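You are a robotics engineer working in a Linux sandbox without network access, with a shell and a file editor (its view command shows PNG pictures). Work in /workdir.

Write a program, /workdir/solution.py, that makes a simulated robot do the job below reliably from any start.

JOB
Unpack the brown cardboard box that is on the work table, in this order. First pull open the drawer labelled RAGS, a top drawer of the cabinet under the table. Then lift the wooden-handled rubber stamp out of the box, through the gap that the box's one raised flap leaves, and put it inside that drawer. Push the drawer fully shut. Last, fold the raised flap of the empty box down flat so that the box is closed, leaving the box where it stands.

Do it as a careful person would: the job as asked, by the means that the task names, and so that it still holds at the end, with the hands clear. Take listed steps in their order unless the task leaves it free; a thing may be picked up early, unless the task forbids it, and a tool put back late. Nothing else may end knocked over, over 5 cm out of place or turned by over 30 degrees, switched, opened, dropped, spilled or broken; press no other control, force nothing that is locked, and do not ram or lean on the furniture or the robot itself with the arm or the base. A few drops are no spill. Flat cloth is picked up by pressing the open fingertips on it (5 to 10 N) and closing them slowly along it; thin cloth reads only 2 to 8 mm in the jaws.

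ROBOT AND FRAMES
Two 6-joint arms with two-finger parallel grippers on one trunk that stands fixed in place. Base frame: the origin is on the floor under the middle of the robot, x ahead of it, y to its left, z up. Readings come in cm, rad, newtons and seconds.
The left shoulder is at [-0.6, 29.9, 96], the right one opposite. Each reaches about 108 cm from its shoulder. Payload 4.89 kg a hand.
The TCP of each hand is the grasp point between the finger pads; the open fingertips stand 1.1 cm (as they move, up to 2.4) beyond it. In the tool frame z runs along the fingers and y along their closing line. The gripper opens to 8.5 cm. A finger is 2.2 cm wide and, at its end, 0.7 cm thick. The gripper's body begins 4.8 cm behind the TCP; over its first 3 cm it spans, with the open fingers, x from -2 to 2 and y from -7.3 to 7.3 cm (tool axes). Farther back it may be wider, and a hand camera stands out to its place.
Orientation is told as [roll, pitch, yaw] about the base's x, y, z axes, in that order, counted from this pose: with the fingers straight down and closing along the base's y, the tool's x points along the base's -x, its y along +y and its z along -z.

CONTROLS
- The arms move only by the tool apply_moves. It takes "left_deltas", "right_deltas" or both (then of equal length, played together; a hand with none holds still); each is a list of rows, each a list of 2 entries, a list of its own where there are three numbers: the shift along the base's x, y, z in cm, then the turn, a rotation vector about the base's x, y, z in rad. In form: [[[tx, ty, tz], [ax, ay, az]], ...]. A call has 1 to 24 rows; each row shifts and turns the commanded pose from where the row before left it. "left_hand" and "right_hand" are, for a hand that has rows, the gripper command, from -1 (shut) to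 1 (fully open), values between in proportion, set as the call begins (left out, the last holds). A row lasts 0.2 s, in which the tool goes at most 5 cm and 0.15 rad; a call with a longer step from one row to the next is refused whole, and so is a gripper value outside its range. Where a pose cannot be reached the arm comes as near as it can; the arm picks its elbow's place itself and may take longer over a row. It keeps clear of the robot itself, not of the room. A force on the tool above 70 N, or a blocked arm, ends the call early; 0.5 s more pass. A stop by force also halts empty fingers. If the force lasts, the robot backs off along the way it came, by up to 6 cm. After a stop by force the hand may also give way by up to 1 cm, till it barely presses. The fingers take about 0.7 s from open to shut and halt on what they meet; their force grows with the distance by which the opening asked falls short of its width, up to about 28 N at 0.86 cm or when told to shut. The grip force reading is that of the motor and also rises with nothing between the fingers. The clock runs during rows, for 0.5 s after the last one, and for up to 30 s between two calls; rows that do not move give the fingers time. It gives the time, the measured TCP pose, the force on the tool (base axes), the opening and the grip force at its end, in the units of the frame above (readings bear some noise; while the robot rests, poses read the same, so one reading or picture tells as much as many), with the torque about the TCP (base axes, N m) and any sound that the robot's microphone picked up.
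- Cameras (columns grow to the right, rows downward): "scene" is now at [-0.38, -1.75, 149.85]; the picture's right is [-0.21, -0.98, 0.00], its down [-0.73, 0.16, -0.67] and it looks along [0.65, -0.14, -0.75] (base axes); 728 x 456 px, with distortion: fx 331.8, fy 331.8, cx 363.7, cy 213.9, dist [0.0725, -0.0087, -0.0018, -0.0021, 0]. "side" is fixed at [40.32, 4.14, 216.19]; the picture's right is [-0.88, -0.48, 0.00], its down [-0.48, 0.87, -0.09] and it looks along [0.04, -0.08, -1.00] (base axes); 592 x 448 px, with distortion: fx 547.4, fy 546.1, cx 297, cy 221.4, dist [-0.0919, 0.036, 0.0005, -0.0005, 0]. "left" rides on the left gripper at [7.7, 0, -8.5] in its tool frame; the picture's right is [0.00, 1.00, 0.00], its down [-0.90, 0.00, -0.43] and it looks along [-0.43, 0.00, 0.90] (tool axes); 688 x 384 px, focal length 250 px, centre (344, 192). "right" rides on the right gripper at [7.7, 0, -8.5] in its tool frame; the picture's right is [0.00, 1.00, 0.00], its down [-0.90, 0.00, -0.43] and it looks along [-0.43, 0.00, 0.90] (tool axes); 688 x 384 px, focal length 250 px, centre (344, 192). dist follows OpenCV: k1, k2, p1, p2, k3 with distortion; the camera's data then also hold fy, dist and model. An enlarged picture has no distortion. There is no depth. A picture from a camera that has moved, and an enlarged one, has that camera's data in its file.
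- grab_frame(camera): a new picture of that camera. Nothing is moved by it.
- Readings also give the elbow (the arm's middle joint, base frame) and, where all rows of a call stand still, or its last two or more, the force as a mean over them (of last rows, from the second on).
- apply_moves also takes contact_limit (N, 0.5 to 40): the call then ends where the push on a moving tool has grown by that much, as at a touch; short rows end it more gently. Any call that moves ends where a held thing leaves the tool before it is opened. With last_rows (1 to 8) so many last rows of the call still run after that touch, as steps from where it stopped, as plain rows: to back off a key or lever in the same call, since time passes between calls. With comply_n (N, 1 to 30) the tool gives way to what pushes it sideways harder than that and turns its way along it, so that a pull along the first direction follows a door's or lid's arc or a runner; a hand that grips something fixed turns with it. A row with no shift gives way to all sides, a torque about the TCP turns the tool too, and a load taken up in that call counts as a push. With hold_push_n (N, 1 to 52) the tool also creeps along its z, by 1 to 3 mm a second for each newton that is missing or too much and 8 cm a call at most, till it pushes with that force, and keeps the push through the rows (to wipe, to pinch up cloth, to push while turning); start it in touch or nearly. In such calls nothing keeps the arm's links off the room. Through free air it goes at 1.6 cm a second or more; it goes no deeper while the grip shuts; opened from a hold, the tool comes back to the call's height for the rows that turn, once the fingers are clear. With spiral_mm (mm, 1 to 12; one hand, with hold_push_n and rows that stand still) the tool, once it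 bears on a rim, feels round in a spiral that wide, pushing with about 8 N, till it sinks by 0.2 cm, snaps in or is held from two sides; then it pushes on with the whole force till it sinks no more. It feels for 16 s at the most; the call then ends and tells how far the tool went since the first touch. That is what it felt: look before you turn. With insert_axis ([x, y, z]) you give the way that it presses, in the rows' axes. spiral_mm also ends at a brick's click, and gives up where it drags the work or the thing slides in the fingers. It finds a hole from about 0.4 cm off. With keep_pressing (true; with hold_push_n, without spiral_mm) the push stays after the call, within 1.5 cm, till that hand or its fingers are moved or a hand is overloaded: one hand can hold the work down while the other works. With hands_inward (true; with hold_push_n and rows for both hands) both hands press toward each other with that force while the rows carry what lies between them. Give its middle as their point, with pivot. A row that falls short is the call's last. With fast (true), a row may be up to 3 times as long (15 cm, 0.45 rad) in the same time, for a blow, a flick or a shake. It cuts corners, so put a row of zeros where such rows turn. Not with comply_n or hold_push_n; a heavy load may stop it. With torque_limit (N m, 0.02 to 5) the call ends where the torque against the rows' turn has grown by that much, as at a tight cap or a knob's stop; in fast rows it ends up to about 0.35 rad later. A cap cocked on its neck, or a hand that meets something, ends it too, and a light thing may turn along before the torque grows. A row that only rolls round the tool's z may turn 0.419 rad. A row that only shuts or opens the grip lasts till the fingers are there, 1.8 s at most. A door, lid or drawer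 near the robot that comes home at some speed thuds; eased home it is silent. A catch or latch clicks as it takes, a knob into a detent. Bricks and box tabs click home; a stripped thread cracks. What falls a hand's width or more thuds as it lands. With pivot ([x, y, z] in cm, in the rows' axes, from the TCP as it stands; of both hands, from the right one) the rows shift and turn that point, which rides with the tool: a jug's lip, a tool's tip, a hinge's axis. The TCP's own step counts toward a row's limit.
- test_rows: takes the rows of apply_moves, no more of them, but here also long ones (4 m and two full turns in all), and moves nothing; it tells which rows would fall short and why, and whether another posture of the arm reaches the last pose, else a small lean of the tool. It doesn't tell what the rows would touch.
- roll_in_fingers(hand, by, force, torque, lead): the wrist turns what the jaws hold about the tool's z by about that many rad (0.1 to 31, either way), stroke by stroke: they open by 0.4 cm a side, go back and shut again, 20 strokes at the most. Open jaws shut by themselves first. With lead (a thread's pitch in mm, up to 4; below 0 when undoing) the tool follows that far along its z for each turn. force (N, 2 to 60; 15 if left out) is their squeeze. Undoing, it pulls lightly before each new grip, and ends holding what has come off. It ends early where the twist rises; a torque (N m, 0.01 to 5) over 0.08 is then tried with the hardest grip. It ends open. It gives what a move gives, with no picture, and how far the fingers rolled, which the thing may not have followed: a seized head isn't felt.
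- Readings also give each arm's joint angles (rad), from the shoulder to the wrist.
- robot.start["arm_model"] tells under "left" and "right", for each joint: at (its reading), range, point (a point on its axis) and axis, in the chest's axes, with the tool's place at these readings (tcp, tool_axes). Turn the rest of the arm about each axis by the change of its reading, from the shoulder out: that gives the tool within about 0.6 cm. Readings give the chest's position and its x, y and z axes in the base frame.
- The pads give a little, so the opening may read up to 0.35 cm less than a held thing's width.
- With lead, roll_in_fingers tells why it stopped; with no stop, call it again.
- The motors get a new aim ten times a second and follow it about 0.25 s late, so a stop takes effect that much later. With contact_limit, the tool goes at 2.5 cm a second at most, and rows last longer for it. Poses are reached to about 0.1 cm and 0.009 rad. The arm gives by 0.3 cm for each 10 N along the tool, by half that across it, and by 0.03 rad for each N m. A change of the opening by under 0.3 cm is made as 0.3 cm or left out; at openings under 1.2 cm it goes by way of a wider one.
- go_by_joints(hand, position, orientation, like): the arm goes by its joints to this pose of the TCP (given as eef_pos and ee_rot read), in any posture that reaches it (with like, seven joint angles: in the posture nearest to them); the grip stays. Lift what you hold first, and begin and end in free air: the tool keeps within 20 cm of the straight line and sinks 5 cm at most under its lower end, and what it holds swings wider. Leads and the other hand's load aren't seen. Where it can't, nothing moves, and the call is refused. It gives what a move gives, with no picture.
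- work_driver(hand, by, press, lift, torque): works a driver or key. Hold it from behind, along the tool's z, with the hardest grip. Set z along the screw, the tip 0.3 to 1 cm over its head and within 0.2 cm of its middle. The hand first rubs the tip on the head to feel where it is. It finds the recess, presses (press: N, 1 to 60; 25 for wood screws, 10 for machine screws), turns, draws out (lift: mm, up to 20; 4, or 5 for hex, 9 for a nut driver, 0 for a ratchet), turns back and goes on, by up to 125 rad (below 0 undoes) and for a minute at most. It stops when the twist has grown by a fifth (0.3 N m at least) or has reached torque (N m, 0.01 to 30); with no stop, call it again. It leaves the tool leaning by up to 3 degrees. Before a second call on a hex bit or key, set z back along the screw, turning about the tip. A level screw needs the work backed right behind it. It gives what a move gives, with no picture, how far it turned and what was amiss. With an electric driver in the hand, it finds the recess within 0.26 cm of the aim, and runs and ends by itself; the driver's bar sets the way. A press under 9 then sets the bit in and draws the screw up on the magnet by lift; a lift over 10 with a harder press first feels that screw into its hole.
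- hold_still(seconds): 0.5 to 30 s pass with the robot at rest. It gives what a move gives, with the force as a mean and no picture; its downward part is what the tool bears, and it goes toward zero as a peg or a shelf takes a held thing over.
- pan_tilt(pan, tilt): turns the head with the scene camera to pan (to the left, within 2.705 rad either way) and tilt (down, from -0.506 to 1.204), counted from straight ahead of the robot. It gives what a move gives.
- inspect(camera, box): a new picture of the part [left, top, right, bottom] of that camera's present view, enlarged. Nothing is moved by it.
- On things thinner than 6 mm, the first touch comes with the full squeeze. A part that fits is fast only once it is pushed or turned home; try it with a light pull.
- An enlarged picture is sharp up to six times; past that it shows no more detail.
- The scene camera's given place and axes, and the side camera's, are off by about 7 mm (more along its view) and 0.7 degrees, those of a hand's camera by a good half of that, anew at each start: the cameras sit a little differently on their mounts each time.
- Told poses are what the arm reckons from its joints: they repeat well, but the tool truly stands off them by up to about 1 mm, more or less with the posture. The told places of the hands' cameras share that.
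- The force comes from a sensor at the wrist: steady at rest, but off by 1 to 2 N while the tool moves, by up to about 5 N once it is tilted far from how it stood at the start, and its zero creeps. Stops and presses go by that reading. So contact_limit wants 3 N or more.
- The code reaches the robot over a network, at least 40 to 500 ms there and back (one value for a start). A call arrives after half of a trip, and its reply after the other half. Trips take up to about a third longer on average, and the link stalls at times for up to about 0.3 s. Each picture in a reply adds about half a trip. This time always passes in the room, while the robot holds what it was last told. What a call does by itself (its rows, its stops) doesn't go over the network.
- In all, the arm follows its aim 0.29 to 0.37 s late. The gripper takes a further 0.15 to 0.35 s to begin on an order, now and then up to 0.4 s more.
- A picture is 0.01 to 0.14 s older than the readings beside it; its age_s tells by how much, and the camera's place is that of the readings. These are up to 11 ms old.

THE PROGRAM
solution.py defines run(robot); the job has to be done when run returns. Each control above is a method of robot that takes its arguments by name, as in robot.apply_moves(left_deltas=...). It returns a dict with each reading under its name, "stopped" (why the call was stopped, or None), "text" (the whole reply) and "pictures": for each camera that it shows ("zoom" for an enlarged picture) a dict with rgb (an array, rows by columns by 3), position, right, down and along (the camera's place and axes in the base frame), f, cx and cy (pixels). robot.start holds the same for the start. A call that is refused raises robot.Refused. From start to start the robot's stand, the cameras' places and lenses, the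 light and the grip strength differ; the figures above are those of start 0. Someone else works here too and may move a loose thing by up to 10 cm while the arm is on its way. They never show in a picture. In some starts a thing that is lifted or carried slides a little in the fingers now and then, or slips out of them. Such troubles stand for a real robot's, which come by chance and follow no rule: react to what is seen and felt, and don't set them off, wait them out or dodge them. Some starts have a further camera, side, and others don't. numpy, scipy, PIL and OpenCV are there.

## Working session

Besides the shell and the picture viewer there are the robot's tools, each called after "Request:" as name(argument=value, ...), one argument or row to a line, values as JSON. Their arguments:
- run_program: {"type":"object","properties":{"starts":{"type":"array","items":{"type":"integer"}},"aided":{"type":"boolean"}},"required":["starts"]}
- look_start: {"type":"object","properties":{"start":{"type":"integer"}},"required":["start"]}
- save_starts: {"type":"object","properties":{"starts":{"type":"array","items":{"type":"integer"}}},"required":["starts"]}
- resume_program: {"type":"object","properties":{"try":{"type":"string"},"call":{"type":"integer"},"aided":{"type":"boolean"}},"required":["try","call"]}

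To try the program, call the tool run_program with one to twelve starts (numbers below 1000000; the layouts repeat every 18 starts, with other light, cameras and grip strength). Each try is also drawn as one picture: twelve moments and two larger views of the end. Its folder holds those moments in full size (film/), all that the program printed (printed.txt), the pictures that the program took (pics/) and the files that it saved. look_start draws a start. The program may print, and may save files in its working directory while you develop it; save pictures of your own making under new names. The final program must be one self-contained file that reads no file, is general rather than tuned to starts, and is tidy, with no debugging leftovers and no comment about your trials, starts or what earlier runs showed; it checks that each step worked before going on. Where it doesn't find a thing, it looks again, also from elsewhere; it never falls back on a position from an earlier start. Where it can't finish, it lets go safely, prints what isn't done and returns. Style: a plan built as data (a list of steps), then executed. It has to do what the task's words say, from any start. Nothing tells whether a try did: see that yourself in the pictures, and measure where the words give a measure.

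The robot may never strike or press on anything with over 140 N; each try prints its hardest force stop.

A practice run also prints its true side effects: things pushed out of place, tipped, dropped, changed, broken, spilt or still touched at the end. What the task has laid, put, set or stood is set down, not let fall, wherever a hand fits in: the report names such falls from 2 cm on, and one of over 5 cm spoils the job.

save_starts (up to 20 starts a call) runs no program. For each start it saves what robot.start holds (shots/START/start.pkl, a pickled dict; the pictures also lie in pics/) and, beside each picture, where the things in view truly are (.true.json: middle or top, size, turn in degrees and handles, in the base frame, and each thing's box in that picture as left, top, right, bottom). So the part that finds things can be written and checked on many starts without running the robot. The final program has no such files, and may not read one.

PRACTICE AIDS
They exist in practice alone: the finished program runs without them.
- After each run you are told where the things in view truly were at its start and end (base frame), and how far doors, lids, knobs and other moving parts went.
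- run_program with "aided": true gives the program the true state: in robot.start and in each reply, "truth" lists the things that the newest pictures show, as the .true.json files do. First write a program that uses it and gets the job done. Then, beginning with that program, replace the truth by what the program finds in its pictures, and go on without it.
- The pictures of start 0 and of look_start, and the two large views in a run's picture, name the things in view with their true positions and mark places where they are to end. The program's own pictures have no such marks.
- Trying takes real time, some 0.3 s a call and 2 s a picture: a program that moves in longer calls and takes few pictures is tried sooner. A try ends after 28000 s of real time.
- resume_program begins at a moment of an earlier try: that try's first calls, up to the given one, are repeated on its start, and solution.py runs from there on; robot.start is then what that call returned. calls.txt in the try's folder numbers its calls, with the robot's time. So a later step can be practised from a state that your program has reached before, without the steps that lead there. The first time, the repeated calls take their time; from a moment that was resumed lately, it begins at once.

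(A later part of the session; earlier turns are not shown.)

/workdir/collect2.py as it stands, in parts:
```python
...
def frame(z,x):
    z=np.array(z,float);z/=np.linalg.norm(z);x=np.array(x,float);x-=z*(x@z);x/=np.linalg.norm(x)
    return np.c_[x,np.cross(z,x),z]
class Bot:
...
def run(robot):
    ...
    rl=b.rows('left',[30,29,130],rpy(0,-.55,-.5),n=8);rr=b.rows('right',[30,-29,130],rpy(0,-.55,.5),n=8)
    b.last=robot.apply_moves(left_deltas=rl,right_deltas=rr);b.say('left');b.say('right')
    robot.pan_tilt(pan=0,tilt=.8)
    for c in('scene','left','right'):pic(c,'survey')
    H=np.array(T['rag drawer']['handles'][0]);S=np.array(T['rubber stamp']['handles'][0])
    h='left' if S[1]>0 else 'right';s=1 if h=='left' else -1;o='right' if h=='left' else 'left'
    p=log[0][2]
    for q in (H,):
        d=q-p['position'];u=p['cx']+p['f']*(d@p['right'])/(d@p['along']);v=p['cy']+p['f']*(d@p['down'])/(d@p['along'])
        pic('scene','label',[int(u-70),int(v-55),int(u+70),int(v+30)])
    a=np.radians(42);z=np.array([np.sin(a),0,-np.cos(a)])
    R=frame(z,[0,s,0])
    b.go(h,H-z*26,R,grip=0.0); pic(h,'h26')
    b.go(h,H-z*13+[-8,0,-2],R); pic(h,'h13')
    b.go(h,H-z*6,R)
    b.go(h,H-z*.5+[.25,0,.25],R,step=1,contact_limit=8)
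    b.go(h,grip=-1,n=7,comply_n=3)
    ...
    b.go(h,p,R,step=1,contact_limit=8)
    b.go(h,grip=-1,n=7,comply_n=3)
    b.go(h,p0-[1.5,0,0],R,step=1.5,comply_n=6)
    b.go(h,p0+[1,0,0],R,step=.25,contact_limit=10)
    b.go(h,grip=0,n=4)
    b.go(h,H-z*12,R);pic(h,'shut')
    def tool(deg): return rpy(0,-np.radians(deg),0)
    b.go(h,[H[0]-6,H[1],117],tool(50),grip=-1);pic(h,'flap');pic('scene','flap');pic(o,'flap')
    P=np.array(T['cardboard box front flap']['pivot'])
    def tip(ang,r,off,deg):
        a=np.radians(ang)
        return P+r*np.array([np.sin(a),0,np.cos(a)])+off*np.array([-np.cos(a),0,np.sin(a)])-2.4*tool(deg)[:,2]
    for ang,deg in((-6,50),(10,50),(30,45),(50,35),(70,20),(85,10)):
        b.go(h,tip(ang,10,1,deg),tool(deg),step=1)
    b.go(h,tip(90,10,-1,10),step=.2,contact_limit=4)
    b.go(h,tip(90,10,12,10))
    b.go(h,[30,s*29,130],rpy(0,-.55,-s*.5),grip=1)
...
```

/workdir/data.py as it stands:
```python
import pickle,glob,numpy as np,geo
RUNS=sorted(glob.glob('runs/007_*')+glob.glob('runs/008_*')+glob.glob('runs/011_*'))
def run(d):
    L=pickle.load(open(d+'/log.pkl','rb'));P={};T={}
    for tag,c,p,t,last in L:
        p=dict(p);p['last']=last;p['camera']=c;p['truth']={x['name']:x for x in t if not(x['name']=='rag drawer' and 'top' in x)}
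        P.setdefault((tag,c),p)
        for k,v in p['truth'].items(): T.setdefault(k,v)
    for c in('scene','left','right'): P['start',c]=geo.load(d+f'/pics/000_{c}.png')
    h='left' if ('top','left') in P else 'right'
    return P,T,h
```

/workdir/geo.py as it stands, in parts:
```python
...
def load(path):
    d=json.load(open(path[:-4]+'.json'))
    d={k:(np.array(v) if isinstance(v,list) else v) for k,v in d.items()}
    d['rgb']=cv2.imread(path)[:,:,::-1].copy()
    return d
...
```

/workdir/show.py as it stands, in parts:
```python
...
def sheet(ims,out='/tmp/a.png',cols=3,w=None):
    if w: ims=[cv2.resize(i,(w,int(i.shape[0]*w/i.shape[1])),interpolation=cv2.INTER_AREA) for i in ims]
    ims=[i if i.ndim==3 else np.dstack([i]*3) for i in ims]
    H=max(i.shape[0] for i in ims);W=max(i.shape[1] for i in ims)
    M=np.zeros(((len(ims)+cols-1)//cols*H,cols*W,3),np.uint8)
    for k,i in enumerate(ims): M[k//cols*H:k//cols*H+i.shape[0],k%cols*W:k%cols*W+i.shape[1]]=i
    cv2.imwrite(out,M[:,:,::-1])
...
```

View /tmp/a.png

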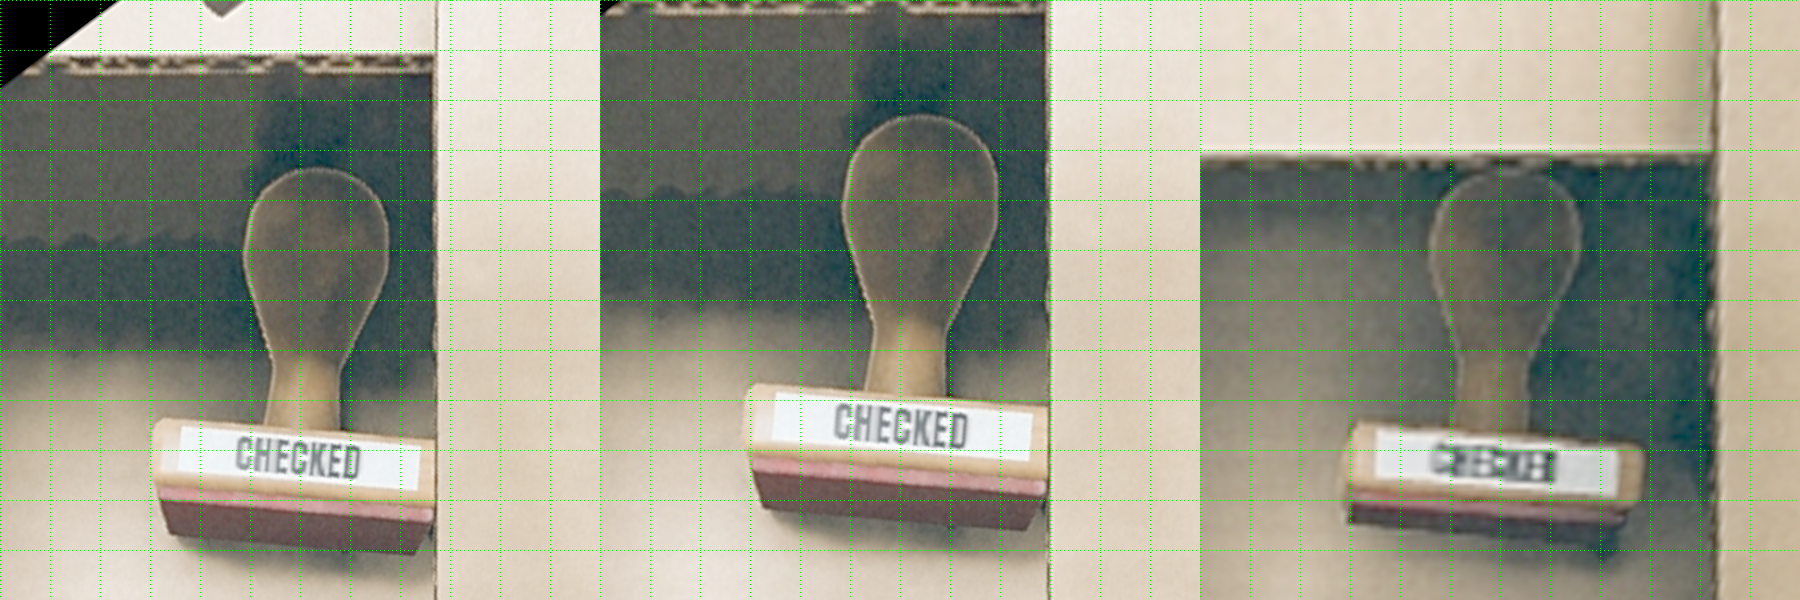

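```bash
mkdir -p /workdir/src && cd /workdir && cat > src/a_head.py <<'E'
"""Unpack the box: open the RAGS drawer, move the stamp into it, shut it, fold the flap down.

Lengths are in cm and angles in rad, in the robot's base frame unless a name says otherwise.
"""
from collections import namedtuple
from itertools import product

import cv2
import numpy as np
from scipy.ndimage import map_coordinates
from scipy.optimize import minimize
from scipy.spatial.transform import Rotation

LABEL = "RAGS"
UP = np.array([0.0, 0.0, 1.0])
SIDES = {"left": 1, "right": -1}

# The gripper, in its tool frame.
FULL_OPENING = 8.52
TOOL_DOWN = np.diag([-1.0, 1.0, -1.0])
CAMERA_PLACE = np.array([7.7, 0.0, -8.5])
CAMERA_AXES = np.array([[0.0, 1.0, 0.0], [-0.903, 0.0, -0.43], [-0.43, 0.0, 0.903]])
TIP_NEAR_EDGE = np.array([1.1, 0.0, 0.9])
TIP_FAR_EDGE = np.array([-0.8, 0.0, 0.9])


class Trouble(Exception):
    """A step did not work, and trying again did not help."""


# ---------------------------------------------------------------- geometry

def unit(v):
    v = np.asarray(v, float)
    return v / np.linalg.norm(v, axis=-1, keepdims=True)


def turn(axis, angle):
    return Rotation.from_rotvec(np.asarray(axis, float) * angle).as_matrix()


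def heading(yaw):
    return np.array([np.cos(yaw), np.sin(yaw), 0.0])


def tool_axes(z, x):
    """The tool's axes as columns: fingers along z, camera towards x."""
    z = unit(z)
    x = unit(x - z * np.dot(x, z))
    return np.column_stack([x, np.cross(z, x), z])


def line(a, b, count):
    return np.linspace(np.asarray(a, float), np.asarray(b, float), count)


def grid(*ranges):
    return np.stack(np.meshgrid(*ranges, indexing="ij"), -1).reshape(-1, len(ranges))


def span(half, step):
    count = int(round(half / step))
    return np.arange(-count, count + 1) * step


def climb(score, start, steps, rounds=2):
    """The parameters near start with the highest score, and that score."""
    best, steps = np.asarray(start, float), np.asarray(steps, float)
    size = len(best)
    for scale in 0.5 ** np.arange(rounds):
        simplex = np.vstack([np.zeros(size), np.eye(size) * scale])
        found = minimize(lambda d: -score(best + d * steps), simplex[0], method="Nelder-Mead",
                         options={"initial_simplex": simplex, "xatol": 0.03, "fatol": np.inf,
                                  "maxfev": 120 * size, "adaptive": True})
        best = best + found.x * steps
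    return best, -found.fun


# ---------------------------------------------------------------- pictures

def blur(image, sigma):
    return cv2.GaussianBlur(np.asarray(image, np.float32), (0, 0), sigma)


def disc(size):
    return cv2.getStructuringElement(cv2.MORPH_ELLIPSE, (int(size) | 1, int(size) | 1))


def blobs(mask):
    """The mask's connected parts as arrays of (column, row), the largest first."""
    count, labels, stats, _ = cv2.connectedComponentsWithStats(mask.astype(np.uint8))
    order = 1 + np.argsort(-stats[1:count, cv2.CC_STAT_AREA])
    return [np.argwhere(labels == k)[:, ::-1] for k in order[:40]]


def white_of(picture):
    """The colour that this camera gives to the room's bright grey surfaces."""
    pixels = picture["rgb"][::3, ::3].reshape(-1, 3).astype(float)
    level = pixels.sum(1)
    return np.median(pixels[level >= np.percentile(level, 65)], axis=0)


def mount_error(pictures):
    """Where a hand's camera sits off its told place (its own axes), from its open fingertips."""
    first = pictures[0]
    red = blur(np.max([p["rgb"][..., 0] for p in pictures], axis=0), 0.8)
    near, far = (CAMERA_AXES @ (edge - CAMERA_PLACE) for edge in (TIP_NEAR_EDGE, TIP_FAR_EDGE))
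    top, left = int(first["cy"] + 0.03 * first["f"]), int(first["cx"] - 0.52 * first["f"])
    zone = red[top:int(top + 0.44 * first["f"]), left:int(left + 1.04 * first["f"])]
    dark = zone < np.percentile(zone, [10, 60]).mean()
    tips = blobs(cv2.morphologyEx(dark.astype(np.uint8), cv2.MORPH_OPEN, np.ones((5, 5), np.uint8)))[:2]
    if len(tips) < 2:
        return None
    one, other = sorted(tips, key=lambda tip: tip[:, 0].mean())
    inner = np.array([one[:, 0].max() + 0.5, other[:, 0].min() - 0.5]) + left
    row = (one[:, 1].min() + other[:, 1].min()) / 2 - 0.5 + top
    depth = first["f"] * FULL_OPENING / max(inner[1] - inner[0], 1.0)
    error = np.array([(first["cx"] - inner.mean()) * depth / first["f"],
                      near[1] - (row - first["cy"]) * (depth + near[2] - far[2]) / first["f"],
                      far[2] - depth])
    return error if np.linalg.norm(error) < 2.2 else None


class View:
    """An undistorted, colour-balanced picture together with its camera."""

    def __init__(self, picture, white, error=(0.0, 0.0, 0.0)):
        self.axes = np.array([picture["right"], picture["down"], picture["along"]], float)
        self.place = np.asarray(picture["position"], float) + np.asarray(error) @ self.axes
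        self.f = float(picture["f"])
        self.centre = np.array([picture["cx"], picture["cy"]], float)
        rgb = np.ascontiguousarray(picture["rgb"])
        if picture.get("dist") is not None:
            told = np.array([[self.f, 0, self.centre[0]], [0, picture.get("fy", self.f), self.centre[1]], [0, 0, 1]])
            ideal = np.array([[self.f, 0, self.centre[0]], [0, self.f, self.centre[1]], [0, 0, 1]])
            rgb = cv2.undistort(rgb, told, np.asarray(picture["dist"], float), None, ideal)
        self.rgb = (rgb / white).astype(np.float32)
        self.grey = self.rgb.mean(2)
        self.edge_maps = {}

    def project(self, points):
        local = (np.asarray(points) - self.place) @ self.axes.T
        return self.centre + self.f * local[..., :2] / np.maximum(local[..., 2:], 0.5)

    def rays(self, pixels):
        flat = (np.asarray(pixels, float) - self.centre) / self.f
        return unit(np.concatenate([flat, np.ones_like(flat[..., :1])], -1) @ self.axes)

    def at_height(self, pixels, z):
        rays = self.rays(pixels)
        return self.place + rays * (z - self.place[2]) / rays[..., 2:]

    def pixels_per_cm(self, point):
        return self.f / np.linalg.norm(point - self.place)

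    def sample(self, image, points):
        pixels = self.project(points)
        return map_coordinates(image, [pixels[..., 1], pixels[..., 0]], order=1)

    def darkness(self, width):
        """1 on dark things up to width pixels across, else 0."""
        grey = blur(self.grey, 0.6)
        around = cv2.morphologyEx(grey, cv2.MORPH_CLOSE, np.ones((int(width) | 1,) * 2, np.uint8))
        return np.clip((0.7 - grey / np.maximum(around, 0.2)) / 0.15, 0, 1)

    def cardboard(self):
        """1 on brown, -1 on other colours, 0 where it is too dark to tell."""
        red, green, blue = cv2.split(blur(self.rgb, 0.7))
        brown = np.clip(((red - blue) / (red + blue + 0.02) - 0.16) / 0.04, -1, 1)
        brown[green - blue < 0.25 * (red - blue)] = -1
        return brown * np.where(brown > 0, 1, np.clip((self.grey - 0.3) / 0.15, 0, 1))

    def edges(self, sigma):
        """Each pixel's edge as a complex number: strength up to 1, twice the normal's angle."""
        if sigma not in self.edge_maps:
            level = np.log(blur(self.rgb, 0.8) + 0.06)
            slope = cv2.Sobel(level, cv2.CV_32F, 1, 0) / 8 + 1j * cv2.Sobel(level, cv2.CV_32F, 0, 1) / 8
            edge = (slope ** 2).mean(2) / ((np.abs(slope) ** 2).mean(2) + 0.03 ** 2)
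            self.edge_maps[sigma] = blur(edge.real, sigma) + 1j * blur(edge.imag, sigma)
        return self.edge_maps[sigma]

    def edge_match(self, points, tangents, sigma):
        """For each point, how clearly the picture has an edge there that runs along its tangent."""
        step = self.project(points + 0.05 * tangents) - self.project(points)
        normal = step[..., 1] - 1j * step[..., 0]
        normal /= np.abs(normal) + 1e-9
        return (self.sample(self.edges(sigma), points) * np.conj(normal) ** 2).real

    def cover(self, evidence, solids):
        """The sum of evidence (a map at half size) under these convex solids."""
        mask = np.zeros(evidence.shape, np.uint8)
        for corners in solids:
            outline = np.clip((self.project(corners) - 0.5) / 2, -2000, 2000)
            cv2.fillConvexPoly(mask, cv2.convexHull(np.round(outline * 16).astype(np.int32)), 255, cv2.LINE_AA, 4)
        return float(np.vdot(mask.astype(np.float32), evidence)) / 255


def crossing(views, pixels):
    """The point nearest to the rays through one pixel of each view."""
    across = [np.eye(3) - np.outer(ray, ray) for ray in map(View.rays, views, pixels)]
    return np.linalg.solve(sum(across), sum(a @ view.place for a, view in zip(across, views)))


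E
cat > src/b_drawer.py <<'E'
# ---------------------------------------------------------------- the drawer

class Handle(namedtuple("Handle", "x y z yaw half")):
    """A level U-shaped handle: the middle of its bar, the way into the cabinet, half its length."""

    @property
    def middle(self):
        return np.array(self[:3])

    @property
    def inward(self):
        return heading(self.yaw)

    @property
    def along(self):
        return heading(self.yaw + np.pi / 2)

    def points(self):
        end = self.along * self.half
        legs = [line(s * end + self.inward, s * end + 3 * self.inward, 6) for s in (-1, 1)]
        return self.middle + np.vstack([line(-0.9 * end, 0.9 * end, 12)] + legs)


def handle_candidates(view):
    """The two ends of the bar of each wide, dark, U-shaped thing in the head's picture."""
    solid = cv2.morphologyEx((view.darkness(13) > 0.5).astype(np.uint8), cv2.MORPH_OPEN, np.ones((3, 3), np.uint8))
    found = []
    for blob in blobs(solid):
        width, height = np.ptp(blob, axis=0) + 1
        if not (35 < width < 170 and 6 < height < 0.5 * width and len(blob) < 0.65 * width * height):
            continue
        middle = blob[np.abs(blob[:, 0] - blob[:, 0].mean()) < 0.25 * width]
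        bar = np.polyfit(middle[:, 0], middle[:, 1], 1)
        if np.std(middle[:, 1] - np.polyval(bar, middle[:, 0])) > 3:
            continue
        columns = blob[np.abs(blob[:, 1] - np.polyval(bar, blob[:, 0])) < 3, 0]
        ends = np.array([columns.min() + 1.5, columns.max() - 1.5])
        found.append(np.column_stack([ends, np.polyval(bar, ends)]))
    return found


def handle_at(view, ends, z):
    left, right = view.at_height(ends, z)
    across = left - right
    return Handle(*(left + right) / 2, np.arctan2(-across[0], across[1]), np.linalg.norm(across) / 2)


def label_window(ends):
    (left, _), (right, _) = ends
    width, row = right - left, ends[:, 1].mean()
    return [int(left - 0.2 * width), int(row - 0.7 * width), int(right + 0.2 * width), int(row + 0.15 * width)]


def word_shape(ink):
    rows, columns = np.nonzero(ink > 0.5)
    word = ink[rows.min():rows.max() + 1, columns.min():columns.max() + 1].astype(np.float32)
    shape = blur(cv2.resize(word, (72, 20), interpolation=cv2.INTER_AREA), 1.3)
    return unit((shape - shape.mean()).ravel() + 1e-9)


def label_match(zoom, handle, word):
    """How well the writing over the handle matches the word (1 at best)."""
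    canvas = np.zeros((90, 70 * len(word)), np.uint8)
    cv2.putText(canvas, word, (10, 70), cv2.FONT_HERSHEY_SIMPLEX, 2.2, 255, 9, cv2.LINE_AA)
    wanted = word_shape(canvas / 255)
    across, up = np.meshgrid(np.linspace(0.85, -0.85, 340), np.linspace(1.0, 0.2, 160))
    front = handle.middle + handle.half * (across[..., None] * handle.along + up[..., None] * UP + 0.4 * handle.inward)
    grey = zoom.sample(zoom.grey, front)
    ink = np.clip((0.85 - grey / max(np.median(grey), 0.05)) / 0.4, 0, 1)
    best = 0.0
    for blob in blobs(cv2.dilate((ink > 0.5).astype(np.uint8), np.ones((1, 15), np.uint8)))[:4]:
        (left, top), (right, bottom) = blob.min(0), blob.max(0)
        if 0.5 * len(word) < (right - left) / (bottom - top + 1) < 1.7 * len(word) and bottom - top > 8:
            best = max(best, float(wanted @ word_shape(ink[top:bottom + 1, left:right + 1])))
    return best


def range_handle(head, ends, views):
    """Slide the handle along the head's line of sight till the other views show it too."""
    ridges = [blur(view.darkness(17), 2.5) for view in views]
    options = [handle_at(head, ends, z) for z in np.arange(head.place[2] - 120, head.place[2] - 30, 0.5)]
    options = [option for option in options if 4 < option.half < 20]
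    points = np.array([option.points() for option in options])
    shifts = grid(span(1.5, 0.75), span(1.5, 0.75), [0.0])
    scores = np.prod([view.sample(ridge, points[:, None] + shifts[:, None]).mean(2)
                      for view, ridge in zip(views, ridges)], axis=0)
    best, shift = np.unravel_index(scores.argmax(), scores.shape)
    return Handle(*(options[best].middle + shifts[shift]), *options[best][3:])


def fit_handle(guess, views, reach=3.5):
    """The handle near the guess that the views agree on, and the share of it that they all show."""
    scales = [view.pixels_per_cm(guess.middle) for view in views]
    masks = [view.darkness(3.2 * scale) for view, scale in zip(views, scales)]
    ridges = [blur(mask, 0.5 * scale) for mask, scale in zip(masks, scales)]

    def score(points):
        return sum(view.sample(ridge, points).mean(-1) for view, ridge in zip(views, ridges))

    shifts = grid(*[span(reach, 0.5)] * 3)
    shift = shifts[score(guess.points() + shifts[:, None]).argmax()]
    best, _ = climb(lambda p: score(Handle(*p).points()), [*(guess.middle + shift), *guess[3:]],
                    [0.3, 0.3, 0.3, 0.03, 0.3])
    handle = Handle(*best)
    return handle, min(view.sample(mask, handle.points()).mean() for view, mask in zip(views, masks))


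E
cat > build.sh <<'E'
cat src/[a-z]_*.py > sol.py
E
sh build.sh; cat > t_h.py <<'E'
import data,numpy as np,sol,time
from sol import *
np.set_printoptions(precision=2,suppress=True,linewidth=200)
def views(P):
    W={c:white_of(P['survey',c]) for c in('scene','left','right')}
    E={c:mount_error([P['start',c],P['survey',c]]) for c in('left','right')};E['scene']=np.zeros(3)
    return (lambda t,c:View(P[t,c],W[c],E[c])),E
if __name__=='__main__':
  A=[];Es=[]
  for d in data.RUNS:
    P,T,h=data.run(d);V,E=views(P);t0=time.time()
    H=np.array(T['rag drawer']['handles'][0]);head=V('survey','scene')
    C=handle_candidates(head);e=min(C,key=lambda e:np.linalg.norm(e.mean(0)-head.project(H)))
    g=range_handle(head,e,[V('survey','left'),V('survey','right')])
    f,q=fit_handle(g,[V('h26',h),V('h13',h)])
    print(d[5:],len(C),'label %.2f'%label_match(V('label','scene'),g,'RAGS'),'coarse',g.middle-H,np.array(g[3:]),'fine',f.middle-H,np.array(f[3:]),'%.2f'%q,E[h],'%.1fs'%(time.time()-t0))
    A.append(f.middle-H);Es+=[E['left'],E['right']]
  print(np.mean(A,0),np.std(A,0),np.mean(Es,0),np.std(Es,0))
E
python3 t_h.py
```

```text
007_start1 4 label 0.80 coarse [-0.7   0.01 -0.29] [-0.    8.78] fine [-0.31 -0.44 -0.03] [0.   8.86] 1.00 [ 0.35  0.22 -0.48] 0.2s
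007_start3 4 label 0.01 coarse [ -0.12  -0.15 -17.28] [0.02 8.98] fine [ -0.28   0.39 -16.  ] [0.01 8.91] 0.96 [-0.07 -0.18  0.16] 0.2s
008_start10 4 label 0.82 coarse [-0.48  0.95  0.21] [-0.    7.51] fine [ 0.03 -0.25 -0.12] [-0.01  8.97] 1.00 [ 0.31  0.2  -0.63] 0.2s
008_start11 6 label 0.78 coarse [ 0.07  0.02 -0.29] [0.03 8.89] fine [ 0.13  0.14 -0.2 ] [0.01 8.97] 1.00 [ 0.09 -0.44  0.49] 0.2s
008_start12 3 label 0.00 coarse [-1.92  0.89  2.72] [-0.    6.18] fine [ 1.25  8.44 -0.56] [0.34 0.  ] 1.00 [-0.03  0.45 -0.55] 0.2s
008_start2 4 label 0.80 coarse [ 0.43 -0.04 -0.3 ] [-0.01  9.07] fine [ 0.2  -0.02 -0.13] [-0.    8.98] 1.00 [-0.05 -0.15 -0.18] 0.2s
008_start4 6 label 0.86 coarse [ 0.24 -0.68 -0.29] [0.02 8.9 ] fine [ 0.27 -0.08 -0.15] [-0.01  8.99] 1.00 [ 0.3  -0.15 -0.33] 0.2s
008_start5 6 label 0.80 coarse [-0.24 -0.24 -0.29] [-0.    8.77] fine [ 0.18 -0.13 -0.2 ] [0.   8.98] 1.00 [-0.02 -0.5   0.03] 0.2s
008_start6 3 label 0.02 coarse [  0.34  -0.43 -17.29] [0.   8.73] fine [ -0.03  -0.3  -16.15] [-0.    8.98] 0.93 [ 0.44 -0.59 -0.18] 0.2s
008_start7 4 label 0.84 coarse [-0.08 -0.28 -0.28] [-0.    8.89] fine [ 0.1   0.12 -0.12] [0.01 8.91] 1.00 [-0.25 -0.29 -0.33] 0.2s
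008_start8 5 label 0.81 coarse [-0.35  0.08 -0.28] [0.   8.99] fine [-0.03 -0.14 -0.18] [-0.01  8.99] 1.00 [-0.08  0.07 -0.7 ] 0.2s
008_start9 6 label 0.82 coarse [-0.62  0.06 -0.36] [0.04 8.74] fine [ 0.15 -0.06 -0.22] [-0.01  9.01] 1.00 [-0.25  0.17 -0.33] 0.2s
011_start10 5 label 0.83 coarse [-0.1   1.68 -0.29] [0.01 6.9 ] fine [ 0.13  2.16 -0.37] [-0.11  7.1 ] 0.81 [ 0.31  0.2  -0.63] 0.2s
011_start13 4 label 0.77 coarse [-0.05 -0.05  0.21] [0.03 8.66] fine [ 0.03  0.07 -0.08] [-0.01  8.95] 1.00 [ 0.31 -0.57  0.3 ] 0.2s
011_start14 3 label 0.02 coarse [ -0.03  -0.41 -15.78] [0.   9.01] fine [ -0.4   -0.49 -15.89] [-0.01  9.01] 0.91 [ 0.28 -0.08 -0.55] 0.2s
011_start15 6 label 0.81 coarse [ 0.1  -0.28 -0.28] [0.   8.73] fine [ 0.21  0.04 -0.17] [0.01 8.96] 1.00 [-0.34 -0.08  0.68] 0.2s
011_start16 4 label 0.00 coarse [  0.32   0.37 -17.29] [-0.04  9.24] fine [  0.22  -0.14 -16.22] [-0.01  9.02] 0.94 [0.19 0.26 0.09] 0.3s
011_start17 4 label 0.81 coarse [ 0.11 -0.61  0.21] [-0.    9.03] fine [-0.01  0.1  -0.26] [-0.01  8.92] 1.00 [0.42 0.17 0.36] 0.2s
011_start18 4 label 0.00 coarse [  0.26   0.23 -16.79] [-0.    9.04] fine [  0.22  -0.36 -16.38] [-0.    9.05] 0.94 [-0.4  0.   0.3] 0.2s
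011_start19 7 label 0.75 coarse [ 0.32 -0.63 -0.29] [-0.    8.97] fine [ 0.26 -0.18 -0.02] [-0.01  9.02] 1.00 [0.39 0.35 0.09] 0.2s
011_start20 2 label 0.00 coarse [ -0.13  49.78 -16.29] [-0.   9.2] fine [  0.44  48.82 -16.14] [0.  8.9] 1.00 [0.02 0.3  0.55] 0.2s
011_start21 5 label 0.82 coarse [-0.14 -0.42  0.19] [0.   8.85] fine [ 0.14  0.02 -0.09] [0.   8.96] 1.00 [ 0.25 -0.52 -0.18] 0.2s
011_start22 5 label 0.81 coarse [-1.03 -0.1   0.21] [-0.    9.08] fine [ 0.05 -0.28 -0.16] [-0.    8.92] 1.00 [-0.1   0.17 -0.18] 0.2s
011_start4 6 label 0.86 coarse [ 0.24 -0.68 -0.29] [0.02 8.9 ] fine [ 0.29 -0.04 -0.15] [0.   9.01] 1.00 [ 0.3  -0.15 -0.33] 0.2s
[ 0.14  2.39 -4.17] [0.3  9.84 6.91] [ 0.06 -0.08 -0.02] [0.22 0.29 0.47]
```

```bash
cd /workdir && cat > t.py <<'E'
from t_h import *;from show import *
ims=[]
for d in ['007_start3','008_start12','008_start6','011_start10','011_start20','011_start18']:
    P,T,h=data.run('runs/'+d);V,E=views(P);v=V('survey','scene')
    ims+=[cv2.resize(a[200:330,100:460],None,fx=2,fy=2,interpolation=0) for a in(np.clip(v.rgb*200,0,255).astype(np.uint8),(v.darkness(13)*255).astype(np.uint8))]
sheet(ims,cols=2)
E
python3 t.py
```

```text
(no output)
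```

View /tmp/a.png

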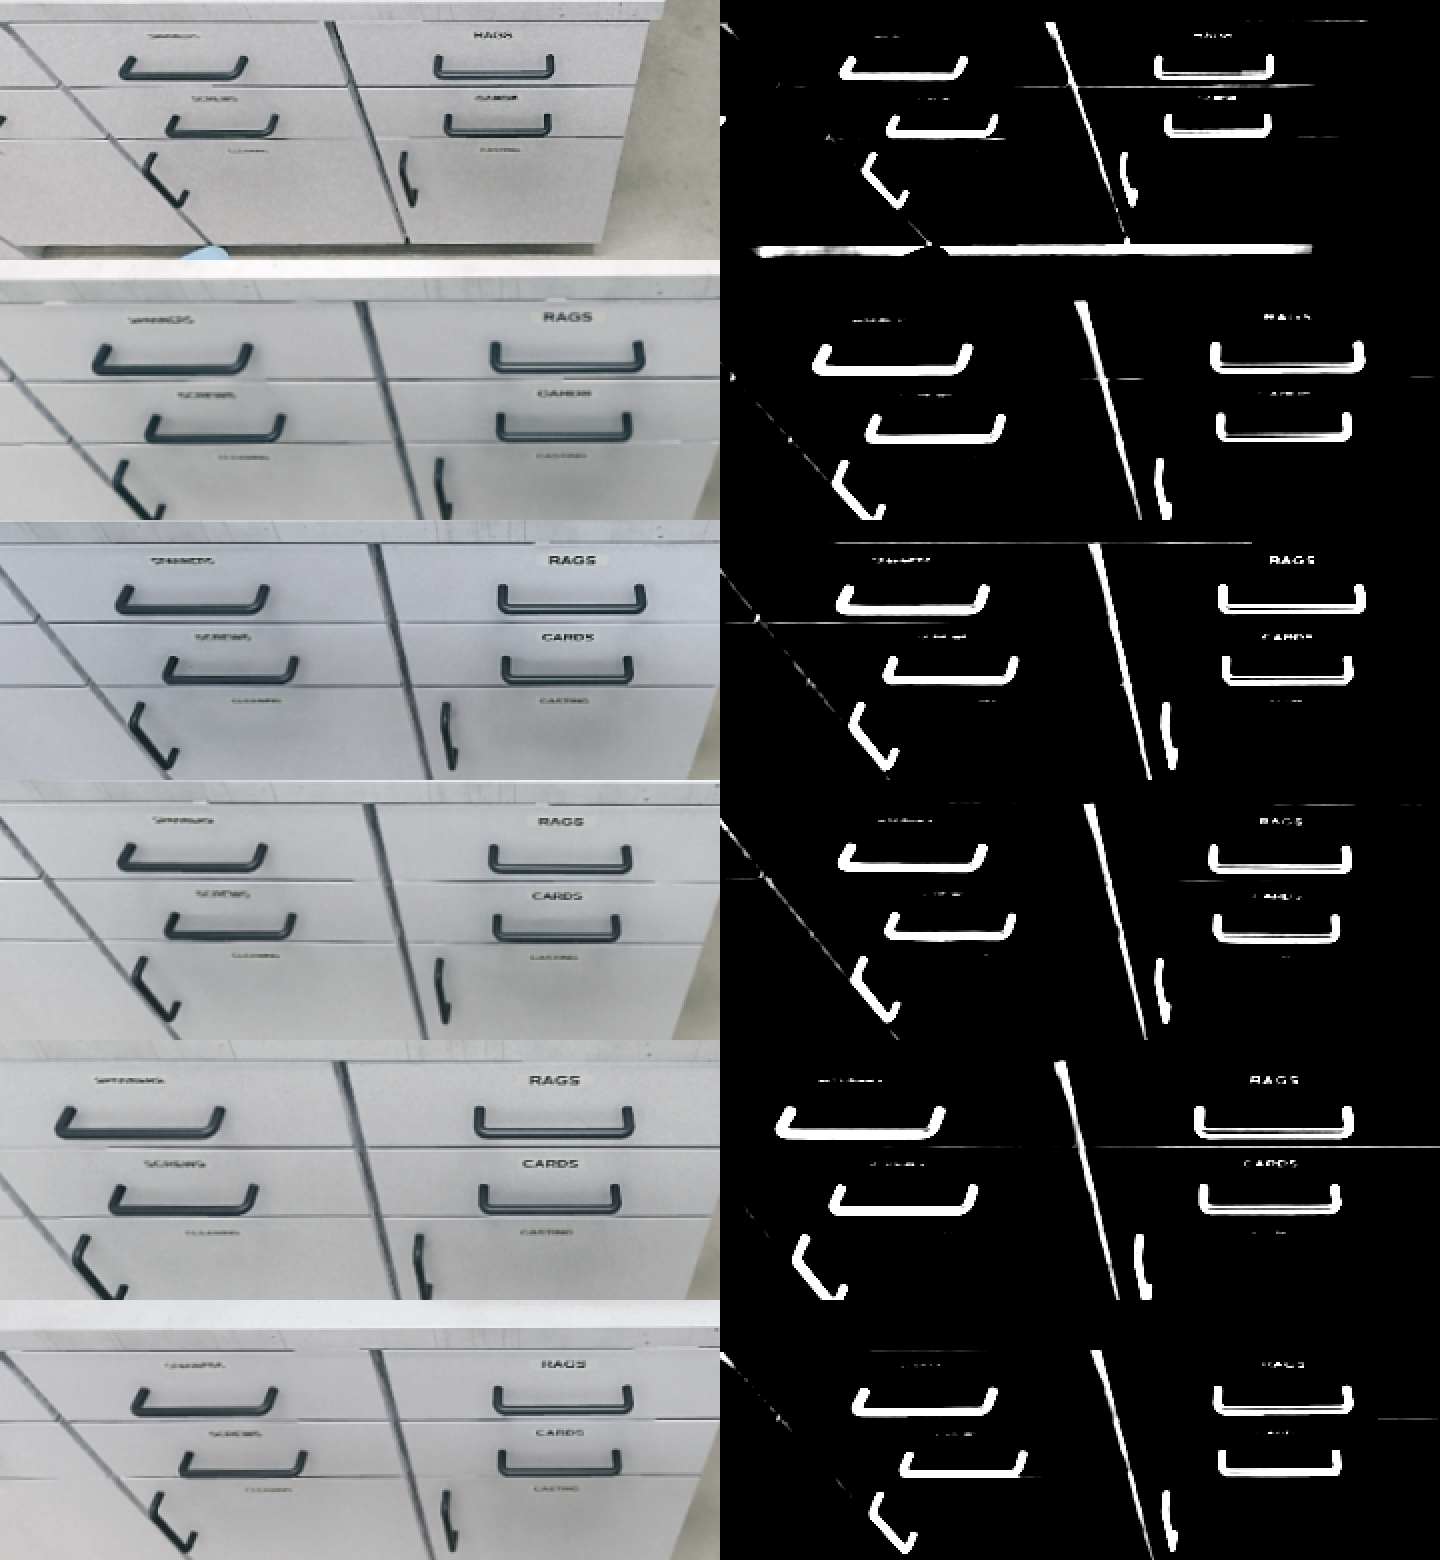

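```bash
cd /workdir && python3 - <<'E'
s=open('src/a_head.py').read()
s=s.replace("grey = blur(self.grey, 0.6)","grey = blur(self.grey, width / 12)").replace("(0.7 - grey / np.maximum(around, 0.2)) / 0.15","(0.76 - grey / np.maximum(around, 0.2)) / 0.15")
open('src/a_head.py','w').write(s)
s=open('src/b_drawer.py').read()
s=s.replace("view.darkness(13)","view.darkness(15)")
open('src/b_drawer.py','w').write(s)
E
sh build.sh; python3 t_h.py; cat > t.py <<'E'
from t_h import *;import pickle
for d in data.RUNS[:12]:
    P,T,h=data.run(d);V,E=views(P);head=V('survey','scene');W=white_of(P['survey','scene'])
    L=[e[2] for e in pickle.load(open(d+'/log.pkl','rb')) if e[0]=='label']
    H=np.array(T['rag drawer']['handles'][0]);C=handle_candidates(head);o=[]
    for p,q in zip(L,(H,H+[0,48,0],H+[0,0,-15.5])):
        e=min(C,key=lambda e:np.linalg.norm(e.mean(0)-head.project(q)))
        o.append(label_match(View(p,W),handle_at(head,e,head.place[2]-70),'RAGS'))
    print(np.array(o),end=' ')
E
python3 t.py
```

```text
007_start1 6 label 0.84 coarse [-0.72  0.01 -0.29] [0.01 8.78] fine [-0.11 -0.46 -0.14] [0.01 8.81] 1.00 [ 0.35  0.22 -0.48] 0.2s
007_start3 6 label 0.79 coarse [-0.32 -0.14 -0.78] [-0.    8.88] fine [-0.08  0.33 -0.16] [0.01 8.83] 1.00 [-0.07 -0.18  0.16] 0.2s
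008_start10 6 label 0.80 coarse [-0.15 -0.54 -0.29] [0.02 9.02] fine [-0.02 -0.31 -0.07] [-0.01  8.84] 1.00 [ 0.31  0.2  -0.63] 0.2s
008_start11 5 label 0.83 coarse [ 0.23  0.17 -0.29] [0.   9.03] fine [ 0.24  0.19 -0.23] [0.   8.91] 1.00 [ 0.09 -0.44  0.49] 0.2s
008_start12 5 label 0.80 coarse [ 0.31 -0.42  0.22] [0.   9.15] fine [ 0.25 -0.3  -0.15] [-0.02  8.92] 1.00 [-0.03  0.45 -0.55] 0.2s
008_start2 5 label 0.83 coarse [ 0.18  0.08 -0.3 ] [0.   8.94] fine [ 0.13 -0.1  -0.04] [-0.    8.86] 1.00 [-0.05 -0.15 -0.18] 0.2s
008_start4 5 label 0.82 coarse [ 0.11 -0.79 -0.29] [0.01 8.78] fine [ 0.34 -0.16 -0.16] [0.   8.93] 1.00 [ 0.3  -0.15 -0.33] 0.2s
008_start5 5 label 0.82 coarse [ 0.03 -0.36 -0.29] [-0.   8.9] fine [ 0.09 -0.22 -0.1 ] [0.   8.87] 1.00 [-0.02 -0.5   0.03] 0.2s
008_start6 6 label 0.85 coarse [-0.07 -0.29 -0.79] [0.01 9.02] fine [-0.04 -0.28 -0.05] [-0.    8.81] 1.00 [ 0.44 -0.59 -0.18] 0.2s
008_start7 6 label 0.84 coarse [ 0.33 -0.24 -0.78] [-0.    8.96] fine [ 0.06  0.17 -0.07] [0.01 8.84] 1.00 [-0.25 -0.29 -0.33] 0.2s
008_start8 6 label 0.81 coarse [-0.48 -0.03 -0.28] [0.01 8.87] fine [-0.11 -0.22 -0.08] [-0.01  8.85] 1.00 [-0.08  0.07 -0.7 ] 0.2s
008_start9 6 label 0.82 coarse [-0.29 -0.49 -0.36] [0.04 8.98] fine [ 0.28 -0.13 -0.27] [-0.    8.93] 1.00 [-0.25  0.17 -0.33] 0.2s
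011_start10 8 label 0.78 coarse [-0.15 -0.45 -0.29] [0.02 9.02] fine [ 0.12 -0.3  -0.16] [-0.    8.88] 1.00 [ 0.31  0.2  -0.63] 0.2s
011_start13 6 label 0.82 coarse [0.18 0.21 0.21] [-0.    8.91] fine [-0.07 -0.    0.03] [-0.01  8.86] 1.00 [ 0.31 -0.57  0.3 ] 0.2s
011_start14 5 label 0.81 coarse [-0.15 -0.53  0.22] [0.   9.01] fine [-0.28 -0.59  0.09] [0.   8.88] 1.00 [ 0.28 -0.08 -0.55] 0.2s
011_start15 6 label 0.81 coarse [ 0.1   0.32 -0.28] [0.   8.88] fine [ 0.32  0.07 -0.19] [0.   8.93] 1.00 [-0.34 -0.08  0.68] 0.2s
011_start16 7 label 0.70 coarse [ 0.27  0.27 -0.79] [-0.05  9.05] fine [ 0.15 -0.29 -0.04] [0.   8.83] 1.00 [0.19 0.26 0.09] 0.2s
011_start17 5 label 0.82 coarse [ 0.11 -0.61  0.21] [-0.    9.03] fine [-0.06  0.17 -0.19] [-0.01  8.78] 1.00 [0.42 0.17 0.36] 0.2s
011_start18 6 label 0.82 coarse [ 0.08 -0.49 -0.79] [0.01 9.07] fine [ 0.07 -0.42 -0.07] [0.01 8.84] 1.00 [-0.4  0.   0.3] 0.2s
011_start19 7 label 0.75 coarse [ 0.32 -0.63 -0.29] [-0.    8.97] fine [ 0.36 -0.28 -0.01] [-0.01  8.86] 1.00 [0.39 0.35 0.09] 0.2s
011_start20 5 label 0.83 coarse [-0.35 -0.32 -0.79] [-0.    9.06] fine [ 0.4  -0.48 -0.26] [-0.    8.93] 1.00 [0.02 0.3  0.55] 0.2s
011_start21 5 label 0.83 coarse [-0.14 -0.29  0.19] [0.   8.98] fine [ 0.06  0.06 -0.  ] [-0.    8.84] 1.00 [ 0.25 -0.52 -0.18] 0.2s
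011_start22 7 label 0.82 coarse [-0.71 -0.12  0.21] [0.   9.11] fine [ 0.06 -0.33 -0.15] [-0.    8.84] 1.00 [-0.1   0.17 -0.18] 0.2s
011_start4 5 label 0.82 coarse [ 0.11 -0.79 -0.29] [0.01 8.78] fine [ 0.37 -0.08 -0.19] [0.   8.94] 1.00 [ 0.3  -0.15 -0.33] 0.2s
[ 0.11 -0.16 -0.11] [0.18 0.23 0.09] [ 0.06 -0.08 -0.02] [0.22 0.29 0.47]
[0.84 0.   0.01] [0.8  0.   0.06] [0.79 0.   0.  ] [0.82 0.   0.02] [0.82 0.   0.03] [0.82 0.   0.03] [0.85 0.   0.01] [0.81 0.   0.02] [0.82 0.   0.02] [0.84 0.   0.  ] [0.82 0.   0.  ] [0.81 0.   0.02] 
```

```bash
cd /workdir && cat > src/c_box.py <<'E'
# ---------------------------------------------------------------- the box

class Box(namedtuple("Box", "x y z yaw half depth height fold")):
    """A slotted carton, placed by the middle of the near flap's hinge.

    yaw is the way from that hinge to the back, half is half the hinge's length, and fold is
    the flap's angle: 0 when it stands upright, a quarter turn when it lies flat on the box.
    All four flaps are half as long as the box is deep.
    """

    @property
    def hinge(self):
        return np.array(self[:3])

    @property
    def axes(self):
        return turn(UP, self.yaw)

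    @property
    def flap(self):
        return self.depth / 2

    @property
    def gap_half(self):
        return self.half - self.flap

    @property
    def gap_middle(self):
        return self.place([self.flap / 2, 0, 0])

    def place(self, local):
        return self.hinge + np.asarray(local, float) @ self.axes.T

    def local(self, points):
        return (points - self.hinge) @ self.axes

    def on_flap(self, radius, fold, off=0.0):
        """In the box's axes: a point that far from the hinge and off the flap's outer face."""
        return np.array([radius * np.sin(fold) - off * np.cos(fold), 0, radius * np.cos(fold) + off * np.sin(fold)])

    def solids(self):
        side, end = np.array([0, self.half, 0]), self.on_flap(self.flap, self.fold)
        body = grid([0, self.depth], [-self.half, self.half], [-self.height, 0])
        return [self.place(body), self.place([side, -side, end + side, end - side])]

    def top_edges(self):
        """The edges that show from above, as pairs of ends in the box's axes."""
        end = self.on_flap(self.flap, self.fold)
        edges = [([self.flap, -self.half, 0.2], [self.flap, self.half, 0.2]),
                 ([self.flap, -self.gap_half, 0.2], [self.flap, self.gap_half, 0.2]),
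                 ([self.depth, -self.half, 0], [self.depth, self.half, 0]),
                 (end - [0, self.half, 0], end + [0, self.half, 0])]
        for s in (-1, 1):
            edges += [([0.5, s * self.gap_half, -0.3], [self.flap, s * self.gap_half, -0.3]),
                      ([0, s * self.half, 0], [self.depth, s * self.half, 0]),
                      ([0, s * self.half, 0], end + [0, s * self.half, 0])]
        return np.array(edges, float)


def box_score(views, weights):
    maps = [cv2.resize(view.cardboard(), None, fx=0.5, fy=0.5, interpolation=cv2.INTER_AREA) for view in views]

    def score(box):
        solids = box.solids()
        return sum(weight * view.cover(evidence, solids) * (2 / view.pixels_per_cm(box.hinge)) ** 2
                   for view, evidence, weight in zip(views, maps, weights))
    return score


def plausible(box):
    return 7 < box.flap < box.half < 40 and 4 < box.height < 30 and abs(box.yaw) < 0.8 and -1.2 < box.fold < 1.7


def find_box(views, yaw, fold=0.0):
    """The carton whose outline covers the brown in all views, or None."""
    parts = [blobs(cv2.morphologyEx((view.cardboard() > 0).astype(np.uint8), cv2.MORPH_OPEN, disc(7)))[:2]
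             for view in views]
    best_miss, middle, size = 8.0, None, None
    for choice in product(*parts):
        if min(map(len, choice)) < 1500:
            continue
        pixels = [part.mean(0) for part in choice]
        point = crossing(views, pixels)
        miss = max(np.linalg.norm(view.project(point) - pixel) / view.pixels_per_cm(point)
                   for view, pixel in zip(views, pixels))
        if miss < best_miss:
            best_miss, middle = miss, point
            size = np.ptp(choice[0][:, 0]) / views[0].pixels_per_cm(point)
    if middle is None:
        return None
    score = box_score(views, [0.3] + [1.0] * (len(views) - 1))
    fits = [climb(lambda p: score(Box(*p)) if plausible(Box(*p)) else -1e9,
                  [*(middle - 0.15 * size * heading(yaw)), yaw, 0.45 * size, depth * size, 0.3 * size, fold],
                  [2, 2, 2, 0.08, 2, 3, 2, 0.15], rounds=3) for depth in (0.5, 0.7)]
    box = Box(*max(fits, key=lambda fit: fit[1])[0])
    return box if plausible(box) else None


def refine_box(box, views):
    """Lay the carton's upper edges on those in views from above. Also gives how well they lie."""
    def match(p, sigma):
        trial = Box(*p[:6], box.height, p[6])
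        ends = trial.place(trial.top_edges())
        points = np.linspace(ends[:, 0], ends[:, 1], 24)[1:-1]
        tangents = np.broadcast_to(unit(ends[:, 1] - ends[:, 0]), points.shape)
        return np.mean([view.edge_match(points, tangents, sigma).mean() for view in views])

    best = np.array([*box[:6], box.fold])
    for sigma in (8, 4, 1.5):
        best, fit = climb(lambda p: match(p, sigma), best, np.array([1, 1, 1, 0.04, 1, 1.5, 0.08]) * sigma / 10)
    return Box(*best[:6], box.height, best[6]), fit


E
sh build.sh; cat > t_b.py <<'E'
from t_h import *;from show import *
def draw(v,box):
    im=np.clip(v.rgb**.7*200,0,255).astype(np.uint8).copy()
    for a,b in box.place(box.top_edges()):
        q=v.project(line(a,b,20));[cv2.circle(im,tuple(np.round(x).astype(int)),1,(255,0,255),-1) for x in q]
    for s in box.solids(): cv2.polylines(im,[cv2.convexHull(np.round(v.project(s)).astype(np.int32))],True,(0,255,0))
    return im
def true_box(T):
    p=T['cardboard box front flap']['pivot'];return Box(*p,0,18.2,26.4,11.7,-np.radians(6))
if __name__=='__main__':
  A=[];B=[];ims=[]
  for d in data.RUNS:
    P,T,h=data.run(d);V,E=views(P);t0=time.time();tb=true_box(T)
    vs=[V('survey',c) for c in('scene','left','right')]
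    b=find_box(vs,0.);t1=time.time()
    if b is None: print(d,'none');continue
    tv=[V('top',h),V('s116',h)]
    r,q=refine_box(b,tv)
    print(d[5:],np.subtract(b,tb),np.subtract(r,tb),'%.2f'%q,'%.1fs %.1fs'%(t1-t0,time.time()-t1))
    A.append(np.subtract(b,tb));B.append(np.subtract(r,tb))
    if len(ims)<9 and d[-1] in'358':ims+=[draw(vs[0],b),draw(vs[2],b),draw(tv[0],r)]
  print(np.mean(A,0),np.std(A,0));print(np.mean(B,0),np.std(B,0));sheet(ims,w=600)
E
python3 t_b.py
```

```text
007_start1 [  8.     1.33 -11.79  -0.     0.11  10.14  -4.08   0.29] [ 6.27  3.2  -4.52 -0.15 -3.29  3.41 -4.08  0.37] 0.10 0.5s 0.7s
007_start3 [ 4.45 -0.6  -7.23 -0.01 -0.6   8.75 -4.56  0.03] [ 4.46 -2.9  -6.14 -0.1  -1.19  7.57 -4.56 -0.06] 0.12 0.5s 0.7s
008_start10 [ 4.11 -0.22 -6.78  0.01  0.12 10.21 -4.31 -0.04] [  3.33   2.58 -15.64  -0.01   3.53   3.67  -4.31  -0.12] 0.20 0.5s 0.9s
008_start11 [ 5.42  0.11 -8.25 -0.01  0.15 10.3  -4.76  0.06] [  2.24   0.88 -19.56   0.02   1.6   13.11  -4.76   0.03] 0.15 0.4s 0.7s
008_start12 [  9.56   0.67 -10.57   0.     0.29  10.54  -2.57   0.09] [  0.42   9.47 -12.36  -0.3    3.1   16.59  -2.57   0.62] 0.10 0.4s 0.7s
008_start2 [ 6.44  0.69 -6.72 -0.   -0.75  8.4  -2.56 -0.02] [ 4.88  3.72 -6.37  0.14 -0.81  8.34 -2.56 -0.11] 0.11 0.4s 0.5s
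008_start4 [ 6.12  1.25 -9.24  0.    0.2  10.39 -5.09  0.14] [ 0.22  3.12  0.26  0.01 -3.53 -0.11 -5.09  0.66] 0.39 0.4s 0.9s
008_start5 [ 5.63  0.92 -9.59 -0.   -0.53  8.92 -4.45  0.26] [  0.84  12.52 -22.69  -0.13   9.88  29.9   -4.45   0.3 ] 0.11 0.4s 0.7s
008_start6 [ 8.32 -1.31 -8.84  0.01  0.57 11.1  -2.53 -0.05] [ 7.92 -0.8  -5.55  0.03 -2.63 12.29 -2.53  0.15] 0.08 0.5s 0.6s
008_start7 [ 5.44 -0.02 -8.92 -0.01  0.6  11.19 -5.26  0.05] [  3.01   1.55 -10.34   0.     1.37  12.79  -5.26   0.06] 0.10 0.5s 0.7s
008_start8 [ 6.72  1.3  -9.1   0.   -0.68  8.58 -3.57  0.17] [ 4.08  5.38 -9.43 -0.03  1.64 12.38 -3.57  0.23] 0.09 0.5s 0.7s
008_start9 [ 6.69  0.82 -8.41 -0.   -1.31  7.14 -2.16  0.15] [ 0.89  2.7  -0.47 -0.08 -5.64 -1.27 -2.16  0.69] 0.21 0.5s 0.8s
011_start10 [ 3.25 -0.04 -6.74 -0.01 -0.16  9.64 -4.95  0.02] [  3.44   0.88 -10.03   0.01  -1.66  13.29  -4.95   0.03] 0.10 0.5s 0.6s
011_start13 [ 6.24  1.72 -9.4  -0.01 -0.22  9.54 -4.84  0.19] [ 5.32  4.51 -6.25 -0.13 -1.54  7.51 -4.84  0.42] 0.09 0.5s 0.7s
011_start14 [ 8.94  0.32 -9.62 -0.01  1.27 12.53 -3.26 -0.03] [ 7.33  2.48 -4.96  0.04  0.55 11.97 -3.26  0.17] 0.09 0.4s 0.6s
011_start15 [ 3.76 -0.42 -7.09  0.01 -0.22  9.55 -5.45  0.06] [ 3.27 -1.29 -9.86 -0.05  4.88 13.9  -5.45  0.04] 0.10 0.5s 0.6s
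011_start16 [ 8.07 -1.05 -9.55 -0.    1.02 12.   -3.85 -0.  ] [ 6.49 -0.23 -9.14 -0.08  3.73  9.18 -3.85  0.05] 0.05 0.5s 0.6s
011_start17 [ 4.94 -0.17 -5.92 -0.01 -1.22  7.54 -3.48 -0.01] [ 6.04  0.88 -8.93 -0.15  3.74  8.77 -3.48 -0.13] 0.09 0.4s 0.6s
011_start18 [ 5.81  0.66 -8.82 -0.   -0.34  9.32 -4.28  0.14] [ -1.12  12.76 -29.08   0.    11.84  33.67  -4.28   0.17] 0.14 0.4s 0.7s
011_start19 [  7.12   1.51 -11.25   0.01   0.46  10.9   -5.01   0.26] [ 6.91  3.33 -4.66 -0.15 -2.69  4.54 -5.01  0.33] 0.10 0.5s 0.7s
011_start20 [ 6.63  1.   -9.63 -0.01  0.41 10.81 -4.93  0.09] [ -2.76  11.01 -24.47   0.     5.9   21.83  -4.93   0.22] 0.27 0.4s 1.0s
011_start21 [ 3.45 -0.65 -6.76 -0.   -0.34  9.29 -5.08  0.05] [  1.91   0.51 -18.88   0.06  -1.08   7.8   -5.08   0.04] 0.19 0.5s 0.8s
011_start22 [ 4.12  0.7  -7.12 -0.    0.04 10.02 -4.27 -0.02] [ 5.22  3.25 -6.8   0.13 -1.18  7.45 -4.27 -0.12] 0.12 0.5s 0.6s
011_start4 [ 5.45  0.96 -8.4   0.01 -0.07  9.79 -4.8   0.1 ] [ -1.94  13.43 -29.74   0.01  12.67  35.35  -4.8    0.19] 0.15 0.5s 1.0s
[ 6.03  0.39 -8.57 -0.   -0.05  9.86 -4.17  0.08] [1.69 0.81 1.5  0.01 0.61 1.25 0.95 0.1 ]
[  3.28   3.87 -11.48  -0.04   1.63  12.25  -4.17   0.18] [2.93 4.53 8.25 0.1  4.7  9.33 0.95 0.24]
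```

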